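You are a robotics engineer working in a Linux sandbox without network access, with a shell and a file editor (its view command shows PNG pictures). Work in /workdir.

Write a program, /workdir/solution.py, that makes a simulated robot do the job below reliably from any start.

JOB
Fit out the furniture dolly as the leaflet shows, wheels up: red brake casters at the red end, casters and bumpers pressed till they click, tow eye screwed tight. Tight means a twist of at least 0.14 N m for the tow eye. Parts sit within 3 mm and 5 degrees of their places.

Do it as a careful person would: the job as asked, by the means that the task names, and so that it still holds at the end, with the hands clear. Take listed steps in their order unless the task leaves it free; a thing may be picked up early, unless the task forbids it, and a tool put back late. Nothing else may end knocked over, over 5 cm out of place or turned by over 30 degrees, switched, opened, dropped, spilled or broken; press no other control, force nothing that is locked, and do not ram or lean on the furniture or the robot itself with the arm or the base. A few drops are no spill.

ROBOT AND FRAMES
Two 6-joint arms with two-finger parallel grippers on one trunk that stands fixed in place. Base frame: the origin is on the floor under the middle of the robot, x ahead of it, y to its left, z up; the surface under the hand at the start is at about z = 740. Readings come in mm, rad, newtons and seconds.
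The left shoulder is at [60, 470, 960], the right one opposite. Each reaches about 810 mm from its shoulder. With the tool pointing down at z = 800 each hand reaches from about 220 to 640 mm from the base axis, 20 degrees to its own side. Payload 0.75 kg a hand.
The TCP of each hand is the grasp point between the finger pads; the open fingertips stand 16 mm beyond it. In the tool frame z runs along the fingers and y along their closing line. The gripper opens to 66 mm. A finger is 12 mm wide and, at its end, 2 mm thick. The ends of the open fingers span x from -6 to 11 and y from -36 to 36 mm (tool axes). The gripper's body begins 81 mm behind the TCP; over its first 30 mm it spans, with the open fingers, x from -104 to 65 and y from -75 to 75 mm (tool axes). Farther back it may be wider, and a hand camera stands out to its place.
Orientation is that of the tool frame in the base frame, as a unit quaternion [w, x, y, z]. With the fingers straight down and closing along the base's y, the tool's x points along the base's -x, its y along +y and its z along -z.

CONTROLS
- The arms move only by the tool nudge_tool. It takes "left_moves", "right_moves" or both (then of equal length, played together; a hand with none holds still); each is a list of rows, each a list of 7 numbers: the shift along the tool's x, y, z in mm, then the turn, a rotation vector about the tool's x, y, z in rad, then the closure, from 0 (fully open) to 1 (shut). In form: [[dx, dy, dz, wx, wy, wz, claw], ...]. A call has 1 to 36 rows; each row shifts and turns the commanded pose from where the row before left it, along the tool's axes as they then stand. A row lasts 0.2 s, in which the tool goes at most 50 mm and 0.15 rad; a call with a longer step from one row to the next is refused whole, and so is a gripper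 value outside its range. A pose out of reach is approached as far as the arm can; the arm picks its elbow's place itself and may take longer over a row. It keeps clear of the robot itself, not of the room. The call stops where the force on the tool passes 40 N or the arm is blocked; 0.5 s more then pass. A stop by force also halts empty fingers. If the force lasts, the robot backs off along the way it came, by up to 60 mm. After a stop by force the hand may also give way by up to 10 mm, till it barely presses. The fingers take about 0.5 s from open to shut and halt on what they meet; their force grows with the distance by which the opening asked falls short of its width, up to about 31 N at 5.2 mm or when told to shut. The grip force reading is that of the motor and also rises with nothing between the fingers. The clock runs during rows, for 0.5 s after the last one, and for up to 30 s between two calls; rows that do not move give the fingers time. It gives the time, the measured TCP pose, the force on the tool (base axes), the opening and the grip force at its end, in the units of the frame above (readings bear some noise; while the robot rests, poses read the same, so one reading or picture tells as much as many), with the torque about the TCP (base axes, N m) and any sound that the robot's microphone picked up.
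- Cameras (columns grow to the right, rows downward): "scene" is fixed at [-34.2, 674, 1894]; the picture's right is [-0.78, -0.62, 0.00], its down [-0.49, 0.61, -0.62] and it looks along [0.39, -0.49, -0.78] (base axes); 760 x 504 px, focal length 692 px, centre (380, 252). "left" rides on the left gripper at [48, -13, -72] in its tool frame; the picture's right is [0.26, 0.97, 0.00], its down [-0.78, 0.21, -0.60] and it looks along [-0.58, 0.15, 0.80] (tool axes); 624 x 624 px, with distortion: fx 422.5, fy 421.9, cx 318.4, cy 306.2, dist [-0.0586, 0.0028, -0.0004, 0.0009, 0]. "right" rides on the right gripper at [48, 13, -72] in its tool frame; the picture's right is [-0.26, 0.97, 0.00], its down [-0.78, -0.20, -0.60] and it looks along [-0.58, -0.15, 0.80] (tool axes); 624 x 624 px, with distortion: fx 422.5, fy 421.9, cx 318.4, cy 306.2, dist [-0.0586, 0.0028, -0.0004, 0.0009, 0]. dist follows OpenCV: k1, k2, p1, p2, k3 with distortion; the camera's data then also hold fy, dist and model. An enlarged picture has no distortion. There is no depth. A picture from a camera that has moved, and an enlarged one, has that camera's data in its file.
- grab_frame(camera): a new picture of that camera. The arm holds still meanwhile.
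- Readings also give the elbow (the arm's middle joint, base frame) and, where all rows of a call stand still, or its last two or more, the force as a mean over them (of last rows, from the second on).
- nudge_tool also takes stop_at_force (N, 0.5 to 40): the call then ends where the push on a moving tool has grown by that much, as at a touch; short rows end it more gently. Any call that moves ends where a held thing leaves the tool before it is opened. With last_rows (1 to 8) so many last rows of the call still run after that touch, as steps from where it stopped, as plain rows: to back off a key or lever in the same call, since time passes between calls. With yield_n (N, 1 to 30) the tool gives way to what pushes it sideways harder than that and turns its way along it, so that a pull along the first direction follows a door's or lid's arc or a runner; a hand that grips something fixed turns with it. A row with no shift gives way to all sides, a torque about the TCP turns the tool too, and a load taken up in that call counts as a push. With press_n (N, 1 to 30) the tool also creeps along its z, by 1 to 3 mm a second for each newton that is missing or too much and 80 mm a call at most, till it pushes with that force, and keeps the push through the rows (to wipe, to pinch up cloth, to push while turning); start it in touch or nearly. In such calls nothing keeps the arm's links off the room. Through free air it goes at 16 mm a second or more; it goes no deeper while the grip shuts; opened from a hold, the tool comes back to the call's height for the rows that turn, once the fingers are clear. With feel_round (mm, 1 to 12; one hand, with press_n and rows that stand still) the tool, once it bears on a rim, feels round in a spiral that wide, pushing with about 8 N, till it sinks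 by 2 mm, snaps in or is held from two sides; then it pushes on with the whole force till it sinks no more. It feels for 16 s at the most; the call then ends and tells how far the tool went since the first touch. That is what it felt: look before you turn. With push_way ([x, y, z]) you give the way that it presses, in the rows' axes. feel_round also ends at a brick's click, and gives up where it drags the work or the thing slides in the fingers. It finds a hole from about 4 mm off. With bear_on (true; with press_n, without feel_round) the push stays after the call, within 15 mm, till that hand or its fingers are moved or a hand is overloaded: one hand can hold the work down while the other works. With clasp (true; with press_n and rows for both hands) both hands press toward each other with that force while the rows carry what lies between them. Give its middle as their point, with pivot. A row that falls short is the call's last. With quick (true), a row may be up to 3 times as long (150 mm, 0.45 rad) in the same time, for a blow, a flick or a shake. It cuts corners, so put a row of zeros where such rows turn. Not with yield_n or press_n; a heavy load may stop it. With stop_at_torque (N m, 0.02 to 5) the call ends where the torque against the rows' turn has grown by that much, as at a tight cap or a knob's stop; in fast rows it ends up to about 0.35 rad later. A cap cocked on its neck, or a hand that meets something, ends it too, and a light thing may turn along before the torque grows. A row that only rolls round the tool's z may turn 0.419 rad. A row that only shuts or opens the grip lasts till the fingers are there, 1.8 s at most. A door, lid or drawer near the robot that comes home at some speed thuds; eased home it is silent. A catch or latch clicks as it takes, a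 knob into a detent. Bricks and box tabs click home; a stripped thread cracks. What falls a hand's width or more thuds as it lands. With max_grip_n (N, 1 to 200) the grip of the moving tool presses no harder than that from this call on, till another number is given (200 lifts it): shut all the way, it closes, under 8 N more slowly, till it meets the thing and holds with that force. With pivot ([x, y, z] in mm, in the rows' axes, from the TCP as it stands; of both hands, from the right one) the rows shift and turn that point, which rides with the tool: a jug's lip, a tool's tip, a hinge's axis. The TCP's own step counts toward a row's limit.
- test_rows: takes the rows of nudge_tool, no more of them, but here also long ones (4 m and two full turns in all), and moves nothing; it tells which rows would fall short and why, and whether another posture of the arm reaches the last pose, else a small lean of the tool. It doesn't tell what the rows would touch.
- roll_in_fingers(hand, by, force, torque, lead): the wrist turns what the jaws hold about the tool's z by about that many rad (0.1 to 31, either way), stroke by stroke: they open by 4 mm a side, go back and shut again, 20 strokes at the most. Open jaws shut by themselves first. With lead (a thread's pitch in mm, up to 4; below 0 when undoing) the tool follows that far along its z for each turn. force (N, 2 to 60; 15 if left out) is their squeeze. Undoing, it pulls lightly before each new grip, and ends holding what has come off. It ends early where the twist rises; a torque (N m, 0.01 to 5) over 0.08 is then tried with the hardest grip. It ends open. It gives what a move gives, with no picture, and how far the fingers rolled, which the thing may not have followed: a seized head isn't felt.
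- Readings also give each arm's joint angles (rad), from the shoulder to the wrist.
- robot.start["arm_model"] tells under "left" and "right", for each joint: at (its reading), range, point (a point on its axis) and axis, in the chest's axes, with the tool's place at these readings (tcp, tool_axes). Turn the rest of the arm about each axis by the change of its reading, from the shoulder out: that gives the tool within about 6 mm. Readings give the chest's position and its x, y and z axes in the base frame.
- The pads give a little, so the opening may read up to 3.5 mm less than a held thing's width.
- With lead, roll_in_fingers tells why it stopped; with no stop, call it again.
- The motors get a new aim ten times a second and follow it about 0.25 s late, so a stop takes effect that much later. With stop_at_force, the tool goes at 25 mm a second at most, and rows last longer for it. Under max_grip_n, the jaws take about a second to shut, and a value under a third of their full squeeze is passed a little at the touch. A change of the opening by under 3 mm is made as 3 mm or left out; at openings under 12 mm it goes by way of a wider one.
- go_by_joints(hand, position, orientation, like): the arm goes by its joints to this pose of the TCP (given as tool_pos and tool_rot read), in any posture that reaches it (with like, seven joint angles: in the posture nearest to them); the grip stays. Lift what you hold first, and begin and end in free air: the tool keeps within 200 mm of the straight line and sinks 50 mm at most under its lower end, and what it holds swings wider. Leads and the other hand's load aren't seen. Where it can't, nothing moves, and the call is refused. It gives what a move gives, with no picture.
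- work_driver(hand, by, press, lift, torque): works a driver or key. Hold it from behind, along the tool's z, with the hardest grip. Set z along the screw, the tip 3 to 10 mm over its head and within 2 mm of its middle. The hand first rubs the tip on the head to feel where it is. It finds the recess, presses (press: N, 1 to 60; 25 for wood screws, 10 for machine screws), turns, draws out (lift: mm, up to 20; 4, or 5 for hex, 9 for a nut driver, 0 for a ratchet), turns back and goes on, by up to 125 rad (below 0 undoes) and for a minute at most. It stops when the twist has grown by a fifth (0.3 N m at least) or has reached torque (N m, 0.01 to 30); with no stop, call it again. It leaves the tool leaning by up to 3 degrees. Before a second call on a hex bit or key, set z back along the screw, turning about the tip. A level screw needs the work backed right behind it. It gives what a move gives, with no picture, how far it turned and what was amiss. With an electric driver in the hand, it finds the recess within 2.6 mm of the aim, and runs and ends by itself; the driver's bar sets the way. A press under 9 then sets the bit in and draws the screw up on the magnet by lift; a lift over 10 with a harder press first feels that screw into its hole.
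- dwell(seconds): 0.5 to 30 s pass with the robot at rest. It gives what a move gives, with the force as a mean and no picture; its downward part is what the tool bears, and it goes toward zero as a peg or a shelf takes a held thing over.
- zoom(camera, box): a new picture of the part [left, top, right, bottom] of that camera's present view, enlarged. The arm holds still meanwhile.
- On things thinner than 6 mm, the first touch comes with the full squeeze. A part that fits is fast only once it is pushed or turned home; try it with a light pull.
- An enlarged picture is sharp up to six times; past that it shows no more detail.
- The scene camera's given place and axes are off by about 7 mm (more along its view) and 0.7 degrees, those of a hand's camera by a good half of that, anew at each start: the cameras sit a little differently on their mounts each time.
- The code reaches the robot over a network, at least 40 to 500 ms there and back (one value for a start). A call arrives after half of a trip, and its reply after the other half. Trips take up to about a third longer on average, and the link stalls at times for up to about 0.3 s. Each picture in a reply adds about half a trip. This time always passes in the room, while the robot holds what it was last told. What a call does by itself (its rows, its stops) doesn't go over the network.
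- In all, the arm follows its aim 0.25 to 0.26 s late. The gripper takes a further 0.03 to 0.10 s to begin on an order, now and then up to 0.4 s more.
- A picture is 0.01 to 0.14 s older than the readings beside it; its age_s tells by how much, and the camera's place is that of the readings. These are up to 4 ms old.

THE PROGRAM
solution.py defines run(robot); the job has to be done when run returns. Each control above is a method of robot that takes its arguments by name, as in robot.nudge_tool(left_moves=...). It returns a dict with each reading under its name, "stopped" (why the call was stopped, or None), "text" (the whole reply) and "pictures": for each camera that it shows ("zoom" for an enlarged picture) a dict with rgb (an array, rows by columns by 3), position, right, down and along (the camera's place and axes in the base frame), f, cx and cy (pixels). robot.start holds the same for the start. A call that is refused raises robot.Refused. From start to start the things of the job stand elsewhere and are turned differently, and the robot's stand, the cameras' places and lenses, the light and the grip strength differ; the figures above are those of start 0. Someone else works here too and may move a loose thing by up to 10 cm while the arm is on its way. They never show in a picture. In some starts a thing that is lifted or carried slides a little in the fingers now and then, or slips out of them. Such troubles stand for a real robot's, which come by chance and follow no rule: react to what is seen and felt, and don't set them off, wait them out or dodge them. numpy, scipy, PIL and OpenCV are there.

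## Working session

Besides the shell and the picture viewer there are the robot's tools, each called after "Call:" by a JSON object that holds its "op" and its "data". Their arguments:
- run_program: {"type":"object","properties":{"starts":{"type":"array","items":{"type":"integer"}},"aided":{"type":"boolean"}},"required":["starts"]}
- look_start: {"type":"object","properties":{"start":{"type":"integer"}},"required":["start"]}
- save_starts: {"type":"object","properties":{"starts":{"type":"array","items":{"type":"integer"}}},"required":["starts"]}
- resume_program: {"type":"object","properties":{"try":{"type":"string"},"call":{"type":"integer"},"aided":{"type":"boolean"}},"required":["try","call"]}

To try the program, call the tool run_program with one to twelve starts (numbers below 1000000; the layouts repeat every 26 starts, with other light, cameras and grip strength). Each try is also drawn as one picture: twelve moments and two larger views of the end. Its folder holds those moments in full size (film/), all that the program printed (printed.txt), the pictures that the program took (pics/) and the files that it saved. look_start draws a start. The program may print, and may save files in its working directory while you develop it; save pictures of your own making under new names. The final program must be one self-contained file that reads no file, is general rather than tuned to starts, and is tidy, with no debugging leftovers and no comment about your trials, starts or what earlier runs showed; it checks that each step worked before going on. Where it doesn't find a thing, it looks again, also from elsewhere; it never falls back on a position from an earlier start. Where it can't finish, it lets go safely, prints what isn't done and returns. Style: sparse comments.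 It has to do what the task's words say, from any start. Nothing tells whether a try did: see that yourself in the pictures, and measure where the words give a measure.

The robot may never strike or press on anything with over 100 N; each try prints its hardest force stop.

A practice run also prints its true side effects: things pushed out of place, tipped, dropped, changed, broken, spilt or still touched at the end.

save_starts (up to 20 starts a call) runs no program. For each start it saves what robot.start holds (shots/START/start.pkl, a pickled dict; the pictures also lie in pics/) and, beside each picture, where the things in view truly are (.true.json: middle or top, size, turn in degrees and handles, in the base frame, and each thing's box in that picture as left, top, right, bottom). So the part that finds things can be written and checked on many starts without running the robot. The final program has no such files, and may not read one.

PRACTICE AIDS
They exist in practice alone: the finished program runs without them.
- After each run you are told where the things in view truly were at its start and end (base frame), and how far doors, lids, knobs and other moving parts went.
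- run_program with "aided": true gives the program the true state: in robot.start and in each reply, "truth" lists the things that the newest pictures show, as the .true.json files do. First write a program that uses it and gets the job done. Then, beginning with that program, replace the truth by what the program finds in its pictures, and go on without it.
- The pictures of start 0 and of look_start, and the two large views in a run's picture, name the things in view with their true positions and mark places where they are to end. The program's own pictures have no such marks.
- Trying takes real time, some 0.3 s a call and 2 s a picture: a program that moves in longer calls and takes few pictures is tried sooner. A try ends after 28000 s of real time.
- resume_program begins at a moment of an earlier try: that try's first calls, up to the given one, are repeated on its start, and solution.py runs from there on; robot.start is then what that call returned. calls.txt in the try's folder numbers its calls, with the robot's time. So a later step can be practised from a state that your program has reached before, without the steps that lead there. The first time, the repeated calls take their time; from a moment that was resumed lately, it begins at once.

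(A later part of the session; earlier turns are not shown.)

```bash
cd /workdir && wc -l src/*.py
```

```text
   155 src/a_geom.py
   256 src/b_model.py
    87 src/c_parts.py
   187 src/d_arm.py
   212 src/e_body.py
   218 src/f_search.py
   249 src/g_world.py
   367 src/h_plan.py
   332 src/i_eyes.py
   427 src/j_hands.py
   235 src/k_job.py
  2725 total
# Notes (dev only)
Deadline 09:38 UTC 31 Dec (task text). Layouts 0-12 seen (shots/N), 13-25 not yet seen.
Run 025 (aided, survey only): 40 41 43 66 67 69 = data for leaning casters
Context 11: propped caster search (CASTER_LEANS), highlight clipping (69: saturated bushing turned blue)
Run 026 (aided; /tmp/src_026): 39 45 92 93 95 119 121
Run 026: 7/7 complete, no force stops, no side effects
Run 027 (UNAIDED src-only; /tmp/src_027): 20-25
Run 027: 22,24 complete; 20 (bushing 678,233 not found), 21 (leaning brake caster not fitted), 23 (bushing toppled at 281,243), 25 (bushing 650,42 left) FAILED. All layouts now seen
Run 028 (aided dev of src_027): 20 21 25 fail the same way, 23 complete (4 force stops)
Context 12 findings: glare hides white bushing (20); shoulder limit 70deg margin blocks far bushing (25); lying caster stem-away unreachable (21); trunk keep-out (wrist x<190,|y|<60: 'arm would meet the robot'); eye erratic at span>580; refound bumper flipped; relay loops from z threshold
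```

```bash
cd /workdir && cat src/h_plan.py
```

```text
# ---------------------------------------------------------------- ways to hold a part and to bring it to its place

PINCH = vec(3, 0, 11)                      # where the fingertips hold a part, in the tool's axes
FACES = 6.3                                # the opening on the faces of the eye's ring
GAPE = 24.0                                # how much wider than a part the fingers open for it
RELAY, HANDOVER, TOO_HARD = 3.0, 4.0, 40.0
CARE = {"eye": 7, "plain caster": 1.5, "brake caster": 1.5}       # a stretched arm is too unsteady for fine work
TWIST = 24                                 # degrees by which a bushing is turned to ease it in
OTHER = {"left": "right", "right": "left"}
SIDE = {"left": 1, "right": -1}


def stacked(poses):
    return np.array([pose.R for pose in poses]), np.array([pose.p for pose in poses])


def composed(outer, inner):
    (Ra, pa), (Rb, pb) = outer, inner
    return Ra[:, None] @ Rb, pa[:, None] + pb @ np.swapaxes(Ra, 1, 2)


def sprinkled(solids, spacing):
    ends = np.concatenate([solid.ends for solid in solids])
    points = np.concatenate([np.linspace(a, b, 2 + int(norm(b - a) / spacing)) for a, b in ends])
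    return points[np.unique(np.round(points / (0.4 * spacing)), axis=0, return_index=True)[1]]


@functools.lru_cache(None)
def part_points(kind):
    return sprinkled(SHAPES[kind], 20)


@functools.lru_cache(None)
def hand_points(opening):
    return sprinkled(finger_shapes(opening), 16), sprinkled(carriage_shapes(opening) + PALM, 32)


class Grip:
    """The tool's pose in the axes of the part that it holds."""

    def __init__(self, tool, width, cost=0.0, mounts=0, swivels=False, gape=None):
        """`mounts` is the greatest lean of the hand, in degrees, at which this grip may fit the part."""
        self.tool, self.width, self.cost, self.mounts, self.swivels = tool, width, cost, mounts, swivels
        self.gape = gape or min(round(width + GAPE), OPENING)
        lean = math.atan2(-tool.R[2, 0], -tool.R[2, 2]) / DEG
        # The camera sees a part's tip best when it is on the lower side of a leaning hand.
        self.mount_cost = max(15 - lean, 0) / 35 + (max(abs(lean) - 30, 0) / 14) ** 2 if -tool.R[2, 2] > math.cos(mounts * DEG) else np.inf

    def slid(self, tool):
        return Grip(tool, self.width, self.cost, self.mounts, self.swivels, self.gape)

    def narrowed(self):
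        return Grip(self.tool, self.width, self.cost + 1.5, self.mounts, self.swivels, round(self.width + 11))


def pinches(centre, closing, approach, angles, width, cost=0.0, pinch=PINCH, **uses):
    grips = []
    for angle, y in itertools.product(angles, (closing, -closing)):
        z = turn(closing * angle * DEG) @ approach
        R = np.stack([np.cross(y, z), y, z], 1)
        grips.append(Grip(Pose(centre - R @ pinch, R), width, cost, **uses))
    return grips


def both_ways(*angles):
    return sorted({sign * angle for angle in angles for sign in (1, -1)})


ROUND = [turn(EZ * angle * DEG) @ EX for angle in range(0, 180, 20)]
# With the wheel on the camera's side a caster hides its stem, so those grips cost more.
CASTER_GRIPS = ([Grip(grip.tool, 25.3, 0.5 * (grip.tool.R[0, 0] > 0), mounts=62)
                 for grip in pinches(vec(2, 0, 24), EY, -EZ, both_ways(0, 15, 28, 38, 46, 54), 25.3)]
                + pinches(AXLE, EY, -EZ, (0, 20, 35, 50, 65), 25.3, 0.5)
                + pinches(vec(0, 0, -11), EX, EZ, both_ways(45, 60, 75), 9.0, 0.5)
                + [grip for roll in (-22, 0, 22) for z, angle, cost in ((-15, 90, 0.8), (-21, 110, 1.6)) for grip in
                   pinches(EZ * z, turn(EZ * roll * DEG) @ EX, EZ, both_ways(angle), 9.0, cost + abs(roll) / 25)]
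                + [grip for angle in (-30, 0, 30) for grip in pinches(AXLE, turn(EY * angle * DEG) @ EX, turn(EY * angle * DEG) @ EZ,
                                                                      both_ways(55, 90, 110, 130), 49.0, 1.0, swivels=True)])
GRIPS = {"plain caster": CASTER_GRIPS, "brake caster": CASTER_GRIPS,
         "bushing": [grip for way in ROUND for grip in pinches(vec(0, 0, 6), way, -EZ, both_ways(0, 18, 30, 42, 52), 26.5, mounts=62)
                     + pinches(vec(0, 0, 5), way, -EZ, both_ways(90, 135), 26.5, 1.0)],
         "bumper": (pinches(vec(0, 0, 15), EX, -EZ, both_ways(0, 15, 28, 38, 46, 54), 33.0, mounts=62)
                    + pinches(vec(0, 0, 13), EX, -EZ, both_ways(135), 33.0, 1.0)
                    + pinches(vec(0, 0, 13), EZ, EX, both_ways(0, 45, 135) + [180], 26.0, 1.0)),
         "eye": (pinches(-EZ * EYE_SHANK, EY, -EZ, [0], FACES, pinch=EZ * 32.5, mounts=11, gape=44)
                 + pinches(-EZ * EYE_SHANK, EY, -EZ, both_ways(5), FACES, 1.0, EZ * 33.0, mounts=11, gape=44)
                 + pinches(-EZ * EYE_SHANK, EY, -EZ, both_ways(9), FACES, 2.2, EZ * 33.5, mounts=11, gape=44)
                 + pinches(vec(0, 0, RING), EX, -EZ, both_ways(0, 25, 42, 54, 66), 33.2, 4.0))}


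def at_work(grips):
    """The grips as the hand stands when it fits the part: however it took the eye's faces, it turns it plumb."""
    return [GRIPS["eye"][0] if grip.width == FACES else grip for grip in grips]


class Relief:
    """The heights of all that a hand must keep clear of."""

    def __init__(self, heights):
        self.heights = heights
        # For the fingers, then for the hand's body: heights widened by a margin, and the cost of dipping into them.
        self.levels = [[(heights - 3, np.inf), (widened(heights, 3) - 3, 2.0), (widened(heights, 9) - 3, 0.5)],
                       [(widened(heights, 6) + 3, np.inf), (widened(heights, 9) + 9, 2.0), (widened(heights, 18) + 16, 0.5)]]

    def crowding(self, R, p, groups):
        cost = np.zeros(len(p))
        for points, levels in zip(groups, self.levels):
            at = (R.reshape(-1, 3) @ points.T).reshape(len(p), 3, -1).swapaxes(1, 2) + p[:, None]
            cells = cells_of(at)
            cost += np.max([np.where((at[..., 2] < heights[cells]).any(1), price, 0) for heights, price in levels], 0)
        return cost

    def cost(self, arm, poses, grips, lift=35, margin=0.1, care=1):
        """How awkward each grip is at each pose of a part, and a little above it."""
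        R, p = composed(stacked(poses), stacked([grip.tool for grip in grips]))
        cost = care * np.maximum(arm.strain(R, p, margin), arm.strain(R, p + lift * EZ, margin) - 0.5) + [grip.cost for grip in grips]
        cost[np.outer([abs(pose.R[2, 1]) < 0.95 for pose in poses], [grip.swivels for grip in grips])] = np.inf
        gapes = np.array([grip.gape for grip in grips])
        for gape in set(gapes):
            tried = np.isfinite(cost) & (gapes == gape)
            if tried.any():
                cost[tried] += self.crowding(R[tried], p[tried], hand_points(gape))
        return cost


def clashes(grips, others):
    """The cost of two hands holding one part at once, for each pair of grips, as they come and go."""
    def reaching(held, coming):
        clouds = [grip.tool @ np.concatenate([np.concatenate(hand_points(opening)) - back * EZ for opening, back in
                                              ((round(grip.width), 0), (grip.gape, 0), (grip.gape, 25))]) for grip in coming]
        starts, cloud = np.cumsum([0] + [len(points) for points in clouds[:-1]]), np.concatenate(clouds)
        room = []
        for grip in held:
            points = grip.tool.inv() @ cloud
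            gaps = [solid.distance(points) * (1 if k < 2 else 0.45) for k, solid in enumerate(hand_shapes(grip.width))]
            room.append(np.minimum.reduceat(np.min(gaps, 0), starts))
        return np.array(room)

    room = np.minimum(reaching(grips, others), reaching(others, grips).T)
    return np.where(room > 5, np.maximum(11 - room, 0) / 3, np.inf)


@functools.lru_cache(None)
def caster_clashes(grips):
    """A caster held by its wheel swings, so it is neither given nor taken that way."""
    firm = [[k for k, grip in enumerate(some) if not grip.swivels] for some in (grips, CASTER_GRIPS)]
    cost = np.full((len(grips), len(CASTER_GRIPS)), np.inf)
    if firm[0]:
        cost[np.ix_(*firm)] = clashes([grips[k] for k in firm[0]], [CASTER_GRIPS[k] for k in firm[1]])
    return cost


MEETING_TURNS = Rotation.random(900, random_state=1).as_matrix()


class Route:
    """The cheapest way of a part to any of some poses: at once, set down to be taken anew, or from hand to hand."""

    def __init__(self, world, thing, goals, mounting=True, holding=None):
        self.world, self.thing, self.goals, self.mounting, self.arms = world, thing, goals, mounting, world.body.arms
        self.relief = Relief(world.heights(thing))
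        self.grips = GRIPS[thing.kind] + [holding] * bool(holding)
        extra = [grip.mount_cost for grip in self.grips] if mounting else world.hazard(thing, stacked(goals)[1])[:, None]
        grips = at_work(self.grips) if mounting else self.grips
        care = CARE.get(thing.kind, 1) if mounting else 1
        self.direct = {hand: self.relief.cost(arm, goals, grips, care=care) + extra for hand, arm in self.arms.items()}
        if mounting and thing.kind == "bushing":           # the arm must be free to twist it on to a neighbouring goal
            self.direct = {hand: np.maximum(cost, np.minimum(np.roll(cost, 1, 0), np.roll(cost, -1, 0)) - 0.5)
                           for hand, cost in self.direct.items()}
        self.to_go = {hand: self.direct[hand].min(0) for hand in HANDS}
        self.rests, self.meetings = [], []

    def widen(self, cost):
        if cost < RELAY or self.rests or self.meetings:
            return self
        self.rests = self.world.rests(self.thing, self.goals[0].p, self.mounting)
        if self.rests:
            self.resting = {hand: self.relief.cost(arm, self.rests, self.grips) for hand, arm in self.arms.items()}
            self.relay = RELAY + self.world.hazard(self.thing, stacked(self.rests)[1])
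        if self.thing.kind in CASTERS:
            self.meetings = [Pose((self.world.front + 95, 0, TABLE + 150), R) for R in MEETING_TURNS]
            pointing = composed(stacked(self.meetings), stacked([grip.tool for grip in self.grips]))[0][..., 1, 2]
            self.meeting = {hand: self.relief.cost(arm, self.meetings, self.grips) + 8 * np.maximum(SIDE[hand] * pointing + 0.2, 0)
                            for hand, arm in self.arms.items()}
            self.clash = caster_clashes(tuple(CASTER_GRIPS))
            if len(self.grips) > len(CASTER_GRIPS):
                self.clash = np.pad(np.vstack([self.clash, caster_clashes((self.grips[-1],))]), ((0, 0), (0, 1)), constant_values=np.inf)
        for _ in range(3):
            self.to_go = {hand: np.min([cost.min(0) for cost in self.ways(hand).values()], 0) for hand in HANDS}
        return self

    def ways(self, hand):
        ways, usual = {"goal": self.direct[hand]}, slice(len(GRIPS[self.thing.kind]))
        if self.rests:
            onward = np.min([(self.resting[taker] + self.to_go[taker])[:, usual].min(1) for taker in HANDS], 0)
            ways["rest"] = self.resting[hand] + (onward + self.relay)[:, None]
        if self.meetings:
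            onward = self.meeting[OTHER[hand]] + self.to_go[OTHER[hand]]
            ways["hand over"] = self.meeting[hand] + HANDOVER + np.stack(
                [(onward[:, np.isfinite(row)] + row[np.isfinite(row)]).min(1, initial=np.inf) for row in self.clash], 1)
        return ways

    def first(self):
        """The cost from where the part lies, and the hand and grip to take it by."""
        return self.widen(self.taking()[0]).taking()

    def taking(self):
        grips, pose = self.grips + [grip.narrowed() for grip in self.grips], self.world.borne_up(self.thing)
        costs = np.array([self.relief.cost(self.arms[hand], [pose], grips, margin=0.04)[0] + np.tile(self.to_go[hand], 2) for hand in HANDS])
        for hand, tool in self.thing.failed:
            costs[HANDS.index(hand)] += [2.5 * (norm(rotvec(tool.T @ (pose @ grip.tool).R)) < 0.3) for grip in grips]
        hand, grip = np.unravel_index(costs.argmin(), costs.shape)
        return costs.min(), HANDS[hand], grips[grip]

    def next(self, hand):
        """The cost from the grip held now, the step to take, the part's pose at it and the other hand's grip."""
        self.widen(self.direct[hand][:, -1].min())
        step, costs = min(((step, costs[:, -1]) for step, costs in self.ways(hand).items()), key=lambda way: way[1].min())
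        k, taken = costs.argmin(), None
        if step == "hand over":
            taken = self.grips[(self.meeting[OTHER[hand]][k] + self.to_go[OTHER[hand]] + self.clash[-1]).argmin()]
        return costs[k], step, {"goal": self.goals, "rest": self.rests, "hand over": self.meetings}[step][k], taken


# ---------------------------------------------------------------- the places on the frame, and moving the frame into reach

class Seat:
    def __init__(self, kind, point, name):
        self.kind, self.point, self.name, self.thing, self.tries = kind, point, name, None, 0
        self.poses = spun(Pose(point), 180 if kind == "bumper" else TWIST)

    def goals(self, frame):
        return [frame @ pose for pose in self.poses]

    def holds(self, thing, frame):
        return norm((thing.pose.p - frame @ self.point)[:2]) < 9 and tilt_of(thing.pose.R) < 20 * DEG


class Hole:
    """A pose for a part in the frame or a block, which goes along with what is learnt of them."""

    def __init__(self, world, pose):
        self.body, self.block = world.body, world.block_under(pose.p)
        self.local = self.carrier.inv() @ pose

    @property
    def carrier(self):
        return flat(*self.block.pose.p[:2], self.block.pose.yaw, self.block.pose.p[2]) if self.block else self.body.frame

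    @property
    def pose(self):
        return self.carrier @ self.local


def leaflet_steps():
    ends = {-1: "plain", 1: "red"}
    return [[Seat("bumper", vec(PIN_X * end, 0, BAR_TOP), f"the bumper at the {ends[end]} end") for end in ends],
            [Seat("eye", INSERT, "the tow eye")],
            [Seat("bushing", socket, f"a bushing at the {ends[np.sign(socket[0])]} end") for socket in SOCKETS],
            *[[Seat(kind, socket + FLANGE * EZ, f"a {kind} at the {ends[end]} end") for socket in SOCKETS if socket[0] * end > 0]
              for end, kind in ((-1, "plain caster"), (1, "brake caster"))]]


def reach_cost(arm, seat, frames):
    grips = at_work(grip for grip in GRIPS[seat.kind] if np.isfinite(grip.mount_cost))
    if seat.kind == "bumper":
        R, p = composed(frames, stacked([Pose(seat.point) @ grip.tool for grip in grips]))
        return (arm.strain(R, p + 20 * EZ) + [grip.mount_cost for grip in grips]).min(1)
    radii = np.arange(200.0, 900.0, 10)
    grips = [grip for grip in grips if abs(grip.tool.R[0, 1]) > 0.99] if seat.kind == "bushing" else grips
    yaws = (np.arange(4) * 90 + TWIST / 2) * DEG
    poses = [flat(*(arm.shoulder[:2] + (r, 0)), yaw, TABLE + seat.point[2] + 20) for r in radii for yaw in yaws]
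    cost = arm.strain(*composed(stacked(poses), stacked([grip.tool for grip in grips]))) * CARE.get(seat.kind, 1)
    cost += [grip.mount_cost for grip in grips]
    places = frames[1] + frames[0] @ seat.point
    table = np.minimum(cost.reshape(len(radii), -1).min(1), TOO_HARD)
    return np.interp(np.linalg.norm((places - arm.shoulder)[:, :2], axis=1), radii, table)


RAIL_GRIPS = [grip for x in range(-105, 106, 35) for y in (-82.5, 82.5)
              for grip in pinches(vec(x, y, RAIL_TOP - 8), EY, -EZ, both_ways(0, 16, 32, 44), 54.0, 0.5 * (abs(x) > 80))]
FOOTPRINT = vec(170, 110)


def frame_stack(places):
    return turns(EZ, places[..., 2]), np.concatenate([places[..., :2], np.full(places.shape[:-1] + (1,), TABLE)], -1)


def room_beside(places, points):
    R, p = frame_stack(places)
    local = (points - p[..., None, :2]) @ R[..., :2, :2]
    return (np.abs(local) - FOOTPRINT).max(-1).min(-1)


def borne(world, frames, point):
    return (frames[1] + frames[0] @ point)[..., 0] > world.front + 12


class Shift:
    def __init__(self, path, in_the_way):
        self.path, self.in_the_way, self.grips = [flat(*place) for place in path], in_the_way, {}

    def swept(self):
        return widened(heights_of([([box(*zip(-FOOTPRINT, FOOTPRINT), (0, 1), "wood")], pose) for pose in self.path]), 12) > TABLE

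    def find_grips(self, world):
        scene = [(SHAPES[thing.kind], thing.pose) for thing in world.things if not thing.body and thing not in self.in_the_way]
        around = Relief(np.maximum(heights_of(scene), world.backdrop()))
        carried = Relief(heights_of(world.scene()[:1] + [(SHAPES[thing.kind], thing.pose) for thing in world.things if thing.body]))
        carried.levels[0] = [(heights - 20 * (heights < TABLE + RAIL_TOP), price) for heights, price in carried.levels[0]]
        costs = {hand: np.maximum(around.cost(arm, self.path[::3], RAIL_GRIPS).max(0), carried.cost(arm, self.path[:1], RAIL_GRIPS)[0])
                 for hand, arm in world.body.arms.items()}
        options = {hand: [k for k in np.argsort(costs[hand])[:30] if costs[hand][k] < 6] for hand in HANDS}
        if not all(options.values()):
            return np.inf
        left, right = ([RAIL_GRIPS[k] for k in options[hand]] for hand in HANDS)
        apart = np.array([[(self.path[0].R @ (a.tool @ PINCH - b.tool @ PINCH)) for b in right] for a in left])
        total = costs["left"][options["left"], None] + costs["right"][options["right"]] + clashes(left, right) * 3
        total += np.where(apart[..., 1] > 100, np.maximum(200 - np.linalg.norm(apart, axis=2), 0) / 40, np.inf)
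        a, b = np.unravel_index(total.argmin(), total.shape)
        self.grips = {"left": left[a], "right": right[b]}
        return total.min()


def shifts_for(world, seat, later):
    """Slides of the frame that bring a seat into reach, and the later ones too if may be; the best first."""
    here, arms = world.body.state[Body.SLOTS["frame"]], world.body.arms
    moves = np.array(list(itertools.product(np.arange(-225, 81, 15), np.arange(-180, 181, 15), np.arange(-42, 43, 7) * DEG)))
    places = here + moves
    frames = frame_stack(places)
    margin = 35 * np.abs(np.sin(places[:, 2]))
    steady = np.all([borne(world, (frames[0], frames[1] - margin[:, None] * EX), vec(x, 0, 0)) for x in (-100, 100)], 0)
    keep = steady & borne(world, frames, seat.point) & (places[:, 0] < max(here[0] + 1, 480))
    moves, places = moves[keep], places[keep]
    frames = frame_stack(places)

    def need(seat):
        parts = [thing.pose.p for thing in world.loose(seat.kind)]
        price = 3 * RELAY if seat.kind == "eye" else RELAY
        detour = {hand: price * all(norm(point - arm.shoulder) > 740 for point in parts) for hand, arm in arms.items()}
        cost = np.min([reach_cost(arm, seat, frames) + detour[hand] for hand, arm in arms.items()], 0)
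        return np.where(borne(world, frames, seat.point), cost, np.inf)

    cost = 1.5 * need(seat) + sum(np.minimum(need(other), 9) * (0.7 if other.kind in ("bumper", "eye") else 0.35) for other in later)
    cost += np.linalg.norm(moves * (1, 1, 200), axis=1) / 120 + 4 * (np.abs(wrap(places[:, 2] - world.first_yaw)) > 28.5 * DEG)
    keep = np.argsort(cost)[:2500]
    keep = keep[cost[keep] < 2 * TOO_HARD]
    # The frame goes straight, or first toward the robot and then sideways and round.
    share = np.linspace(0, 1, 7)[:, None]
    legs = np.array([np.tile(share, 3), np.clip(np.hstack([2 * share, 2 * share - 1, 2 * share - 1]), 0, 1)])
    paths = (here + moves[keep, None, None] * legs).reshape(-1, len(share), 3)
    cost = (cost[keep, None] + (0, 0.3)).ravel()
    blocking = {}
    for thing in world.things:
        if not thing.body and norm(thing.pose.p[:2] - here[:2]) < 520:
            points = (thing.pose @ part_points(thing.kind))[:, :2]
            points = points if thing.kind in FIXTURES else points[ConvexHull(points).vertices]
            room = room_beside(paths, points)
            blocking[thing] = room.min(1) < min(10, room[0, 0] - 1)
            cost += np.where(blocking[thing], RELAY if thing.kind in ("bushing", "bumper") else np.inf, 0)
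    offered = []
    for k in np.argsort(cost):
        if np.isfinite(cost[k]) and all(norm((paths[k, -1] - place) * (1, 1, 200)) > 32 for place in offered):
            offered.append(paths[k, -1])
            yield Shift(paths[k], [thing for thing in blocking if blocking[thing][k]])
```

```bash
cd /workdir && cat /tmp/r1.py && cat /tmp/d1.py && cat tools/rp.py && cat src/d_arm.py
```

```text
exec(open('/tmp/d1.py').read())
for run,n,kind in (('028_start25',401,'bushing'),('028_start21',1098,'brake caster')):
    job=job_at(run,n); w=job.world
    th=w.loose(kind)[0]; seat=[s for s in job.open_seats() if s.kind==kind][0]
    r=Route(w,th,seat.goals(job.body.frame)); c,h,g=r.first(); T=th.pose@g.tool; q,span=job.arms[h].angles(T.R,T.p)
    print(run,c,h,g.width,g.gape,g.cost,(g.tool@PINCH).round(),T.R[:,2].round(2),(q/DEG).round(),span)
# own collisions of the caster grips
P=sprinkled(SHAPES['brake caster'],1.5)
for k,g in enumerate(CASTER_GRIPS):
    if g.width==9: print(k,(g.tool@PINCH).round(),g.tool.R[:,2].round(2),[ round(min(s.distance(g.tool.inv()@P[P[:,2]>-0.1]).min() for s in hand_shapes(o)),1) for o in (9,20,33)])
exec(open('/workdir/tools/dev.py').read()); exec(open('/workdir/tools/rp.py').read())
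import sys
def drawmap(job,name,extra=[]):
    w=job.world; H=w.heights()-TABLE
    img=cv2.applyColorMap(np.clip(H*2.5,0,255).astype(np.uint8),cv2.COLORMAP_JET)
    img[w.clear&(H<1)]=(90,90,90)
    for p in extra: cv2.circle(img,tuple(int(v) for v in cells_of(np.array(p,float))[::-1]),5,(255,255,255),1)
    cv2.imwrite(name,cv2.resize(img[::-1,::-1],None,fx=1.6,fy=1.6,interpolation=cv2.INTER_NEAREST))
exec(open('/workdir/tools/log.py').read())
import functools
getlog=functools.lru_cache(None)(readlog)
def job_at(run,n):
    f=max(f for f in glob.glob(f'/workdir/runs/{run}/state*.pkl') if int(f[-8:-4])<=n)
    u=type('U',(pickle.Unpickler,),{'persistent_load':lambda s,k:None if k in('robot','none') else globals()[k.strip('_')]})
    job=u(open(f,'rb')).load()
    for h,arm in job.arms.items(): arm.errors=job.body.state[Body.SLOTS[h]]
    return job
@functools.lru_cache(None)
def picfiles(run):
    L=getlog(run); files=sorted((f for f in glob.glob(f'/workdir/runs/{run}/pics/*.png') if not os.path.basename(f).startswith('000')),key=lambda f:int(os.path.basename(f).split('_')[0]))
    return dict(zip([n for n,(c,k,d) in enumerate(L) if c in('grab_frame','zoom')],files))
def pic_at(job,run,n):
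    L=getlog(run); last=next(d for c,k,d in L[n::-1] if 'left_tool_pos' in d)
    for a in job.arms.values(): a.read(last)
    return job.body.develop(L[n][1]['camera'],pdata(picfiles(run)[n]))
def truth_at(run,n,name=''):
    return [t for t in getlog(run)[n][2].get('truth',[]) if name in t['name']]


# ---------------------------------------------------------------- one arm

JOINTS = [0, 1, 3, 4, 5, 6]
OPENING = 66.0
STIFFNESS = vec(70, 220, 250, 50, 60, 10)           # N m per rad
LAG_RISING = vec(-3, -15, -7, -3, -4, -3) / 1000    # reading less aim, of a joint that has just moved that way
LAG_FALLING = vec(3, 27, 5, 3, 4, 4) / 1000
SLACK = vec(1, 2, 2, 2, 2, 4) / 1000                # smaller moves of a joint are not tried
LONGEST = 600.0                                     # from the shoulder to the wrist


def stretch_cost(span):
    return (np.maximum(span - 555, 0) / 30) ** 2


class Arm:
    """Kinematics and readings of one arm. Poses are true ones, by the calibration, unless called read."""

    def __init__(self, name, start):
        model, self.name = start["arm_model"][name], name
        self.limits = np.array(model["range"])[JOINTS]
        self.points = np.array(model["point"])[JOINTS] + start["chest position"]
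        self.axes, self.rest = unit(np.array(model["axis"])[JOINTS]), np.array(model["at"])[JOINTS]
        self.end = Pose(np.add(model["tcp"], start["chest position"]), Rotation.from_matrix(np.array(model["tool_axes"]).T).as_matrix())
        self.points, self.axes, self.end = self.chain(np.zeros(6))
        self.rest = np.zeros(6)
        self.shoulder = self.points[1]
        self.signs = np.sign(self.axes[:, 1] + self.axes[:, 2])
        upper = self.points[2] - self.shoulder
        self.upper, self.crook = norm(upper), math.atan2(upper[0], upper[2])
        self.fore, self.hand = norm(self.points[4] - self.points[2]), norm(self.end.p - self.points[4])
        self.errors = np.zeros(15)   # joint offsets, shift of the stand, shift and turn of the camera
        self.claw = 0.0
        self.read(start)
        self.lose_aim()
        self.given_mount = self.read_pose.inv() @ Picture(start["pictures"][name]).given

    def chain(self, q):
        moved, points, axes = Pose(), [], []
        for point, axis, angle in zip(self.points, self.axes, q - self.rest):
            points.append(moved @ point)
            axes.append(moved.R @ axis)
            moved = moved @ Pose().turned(turn(axis * angle), point)
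        return np.array(points), np.array(axes), moved @ self.end

    def forward(self, q):
        return self.chain(q)[2]

    def jacobian(self, q, point=None):
        points, axes, tool = self.chain(q)
        return np.vstack([np.cross(axes, (tool.p if point is None else point) - points).T, axes.T])

    def tool_at(self, q, errors=None):
        errors = self.errors if errors is None else errors
        return self.forward(q + errors[:6]).moved(errors[6:9])

    def mount(self, errors=None):
        errors = self.errors if errors is None else errors
        return self.given_mount @ Pose(errors[9:12], turn(errors[12:]))

    @property
    def tool(self):
        return self.tool_at(self.q)

    def shapes(self, q, opening):
        points, axes, tool = self.chain(q + self.errors[:6])
        scene = [(hand_shapes(opening), tool.moved(self.errors[6:9]))]
        for a, b in ((points[1], points[2]), (points[2], points[4])):
            way = unit(b - a)
            link = box((-45, norm(b - a) + 30), (-52, 52), (-45, 45), "finger")
            scene.append(([link], Pose(a, np.stack([way, axes[1], np.cross(way, axes[1])], 1))))
        return scene

    def angles(self, R, p):
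        """Joint readings, elbow up, for tool poses, and how far each wrist lies from the shoulder."""
        x, y, z = np.moveaxis(p - self.hand * R[..., 2] - self.shoulder - self.errors[6:9], -1, 0)
        span, azimuth = np.sqrt(x * x + y * y + z * z), np.arctan2(y, x)
        reached = np.minimum(span, self.upper + self.fore - 1.5)
        bend = np.arccos(np.clip((reached ** 2 - self.upper ** 2 - self.fore ** 2) / (2 * self.upper * self.fore), -1, 1))
        lean = np.arctan2(np.hypot(x, y), z) - np.arctan2(self.fore * np.sin(bend), self.upper + self.fore * np.cos(bend))
        rest = np.swapaxes(turns(EZ, azimuth) @ turns(EY, lean + bend), -1, -2) @ R
        q = np.stack([azimuth, lean - self.crook, bend + self.crook, np.arctan2(rest[..., 1, 2], rest[..., 0, 2]),
                      np.arccos(np.clip(rest[..., 2, 2], -1, 1)), np.arctan2(rest[..., 2, 1], -rest[..., 2, 0])], -1)
        return q * self.signs - self.errors[:6], span

    def solve(self, pose):
        """Joint readings for a pose, or for the nearest that the arm gets to it."""
        return np.clip(self.angles(pose.R, pose.p)[0], self.limits[:, 0] + 0.03, self.limits[:, 1] - 0.03)

    def strain(self, R, p, margin=0.1):
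        """How awkward tool poses are for the arm; infinite beyond its reach, or with less than a margin to a joint's end."""
        q, span = self.angles(R, p)
        room = np.minimum(q - self.limits[:, 0], self.limits[:, 1] - q).min(-1)
        cost = stretch_cost(span) + (np.maximum(25 * DEG - q[..., 4], 0) / (12 * DEG)) ** 2
        cost += (q[..., 3] / (100 * DEG)) ** 4 + (np.maximum(0.45 - room, 0) * 3) ** 2
        return np.where((span > 190) & (span < LONGEST) & (room > margin) & (q[..., 4] > 10 * DEG), cost, np.inf)

    def read(self, reply):
        w, x, y, z = reply[self.name + "_tool_rot"]
        self.q = np.array(reply[self.name + "_joint angles"])[JOINTS]
        self.settle_on(Pose(reply[self.name + "_tool_pos"], Rotation.from_quat([x, y, z, w]).as_matrix()))
        self.opening = reply[self.name + "_grip_width"]
        self.force = np.array(reply.get(self.name + "_mean force", reply[self.name + "_contact_force"]))
        self.torque = np.array(reply[self.name + "_torque"])

    def settle_on(self, read_pose):
        """Sharpen the rounded joint readings with a reading of the tool's pose."""
        weights = vec(1, 1, 1, 200, 200, 200)
        J = self.jacobian(self.q) * weights[:, None]
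        miss = gap(read_pose, self.forward(self.q)) * weights
        self.q = self.q + np.linalg.solve(J.T @ J + 400 * np.eye(6), J.T @ miss)
        self.read_pose = read_pose

    def line(self, q_from, q_to):
        a, b = self.tool_at(q_from), self.tool_at(q_to)
        sweep = np.abs(q_to - q_from)
        steps = math.ceil(max(norm(b.p - a.p) / 28, norm(rotvec(b.R @ a.R.T)) / 0.13, sweep.max() / 0.16, 1))
        path = []
        for share in np.arange(1, steps) / steps:
            blend = q_from + share * (q_to - q_from)
            path.append(self.solve(Pose(a.p + share * (b.p - a.p), self.tool_at(blend).R)))
        return path + [q_to]

    def lose_aim(self):
        self.aim, self.push, self.run, self.doubt = self.q.copy(), np.zeros(6), np.zeros(6), 20.0

    def give(self, force, point=None):
        """How far the joints' aims must lead them for the tool to push down with a force at a point."""
        return -self.jacobian(self.q, point)[2] * force / 1000 / STIFFNESS

    def rows(self, path, force=0.0, point=None):
        """Rows that lead the soft joints along a path of readings and then push down."""
        aims, at = [self.aim + self.push], self.q
        self.run = np.zeros(6)
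        self.doubt += 0.12 + (np.abs(path[-1] - at).max() / 0.15) ** 2
        self.push = self.give(force, point)
        for q in path:
            step = np.where(np.abs(q - at) > SLACK, q - at, 0)
            self.aim = np.where(step != 0, q - np.where(step > 0, LAG_RISING, LAG_FALLING), self.aim)
            self.run = step + self.run * (self.run * step >= 0)
            at = at + step
            aims.append(self.aim + self.push)
        return self.rows_through(aims)

    def relaxed(self):
        """Rows that take the load off the joints. Of a push a little is kept, so that they do not pull instead."""
        before = self.aim + self.push
        self.aim, self.push, self.run = self.q - (LAG_RISING + LAG_FALLING) / 2, self.give(5.5 * self.push.any()), np.zeros(6)
        return self.rows_through(np.linspace(before, self.aim + self.push, 6))

    def rows_through(self, aims):
        poses, rows = [self.forward(q) for q in aims], []
        for a, b in zip(poses, poses[1:]):
            parts = math.ceil(max(norm(b.p - a.p) / 48, norm(rotvec(a.R.T @ b.R)) / 0.145, 1))
            for k in range(parts):
                step = a.toward(b, k / parts).inv() @ a.toward(b, (k + 1) / parts)
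                rows.append([*map(float, step.p), *map(float, rotvec(step.R)), float(self.claw)])
        return rows

    def twist(self, angle):
        self.aim[5] += angle * self.signs[5]
        return [[0.0] * 5 + [angle, float(self.claw)]]

    @property
    def roll(self):
        return self.q[5] * self.signs[5]

    @property
    def stride(self):
        """How far the aim may be lowered at a time without pressing hard on what is met."""
        return np.clip(3.5 * np.sum(self.jacobian(self.q)[2] ** 2 / STIFFNESS) / 1000, 3, 6)

    def rolled(self, angle, sink=0.0):
        start = self.solve(self.tool.moved(-EZ * sink)) if sink else self.q
        return [start + np.eye(6)[5] * self.signs[5] * part for part in np.linspace(0, angle, 1 + math.ceil(abs(angle) / 0.14))[1:]]

    def rested_freely(self):
        """After a move through free air the readings tell where the aim lies, but for the scatter of each move."""
        lag, trust = self.q - self.aim, self.doubt / (self.doubt + 1)
        edge = np.where(self.run > 0, LAG_RISING, LAG_FALLING)
        self.aim = self.aim + trust * (lag - np.where(np.abs(self.run) > 3 * SLACK, edge, np.clip(lag, LAG_RISING, LAG_FALLING)))
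        self.doubt = trust

    def still(self, count):
        return [[0.0] * 6 + [float(self.claw)]] * count
```

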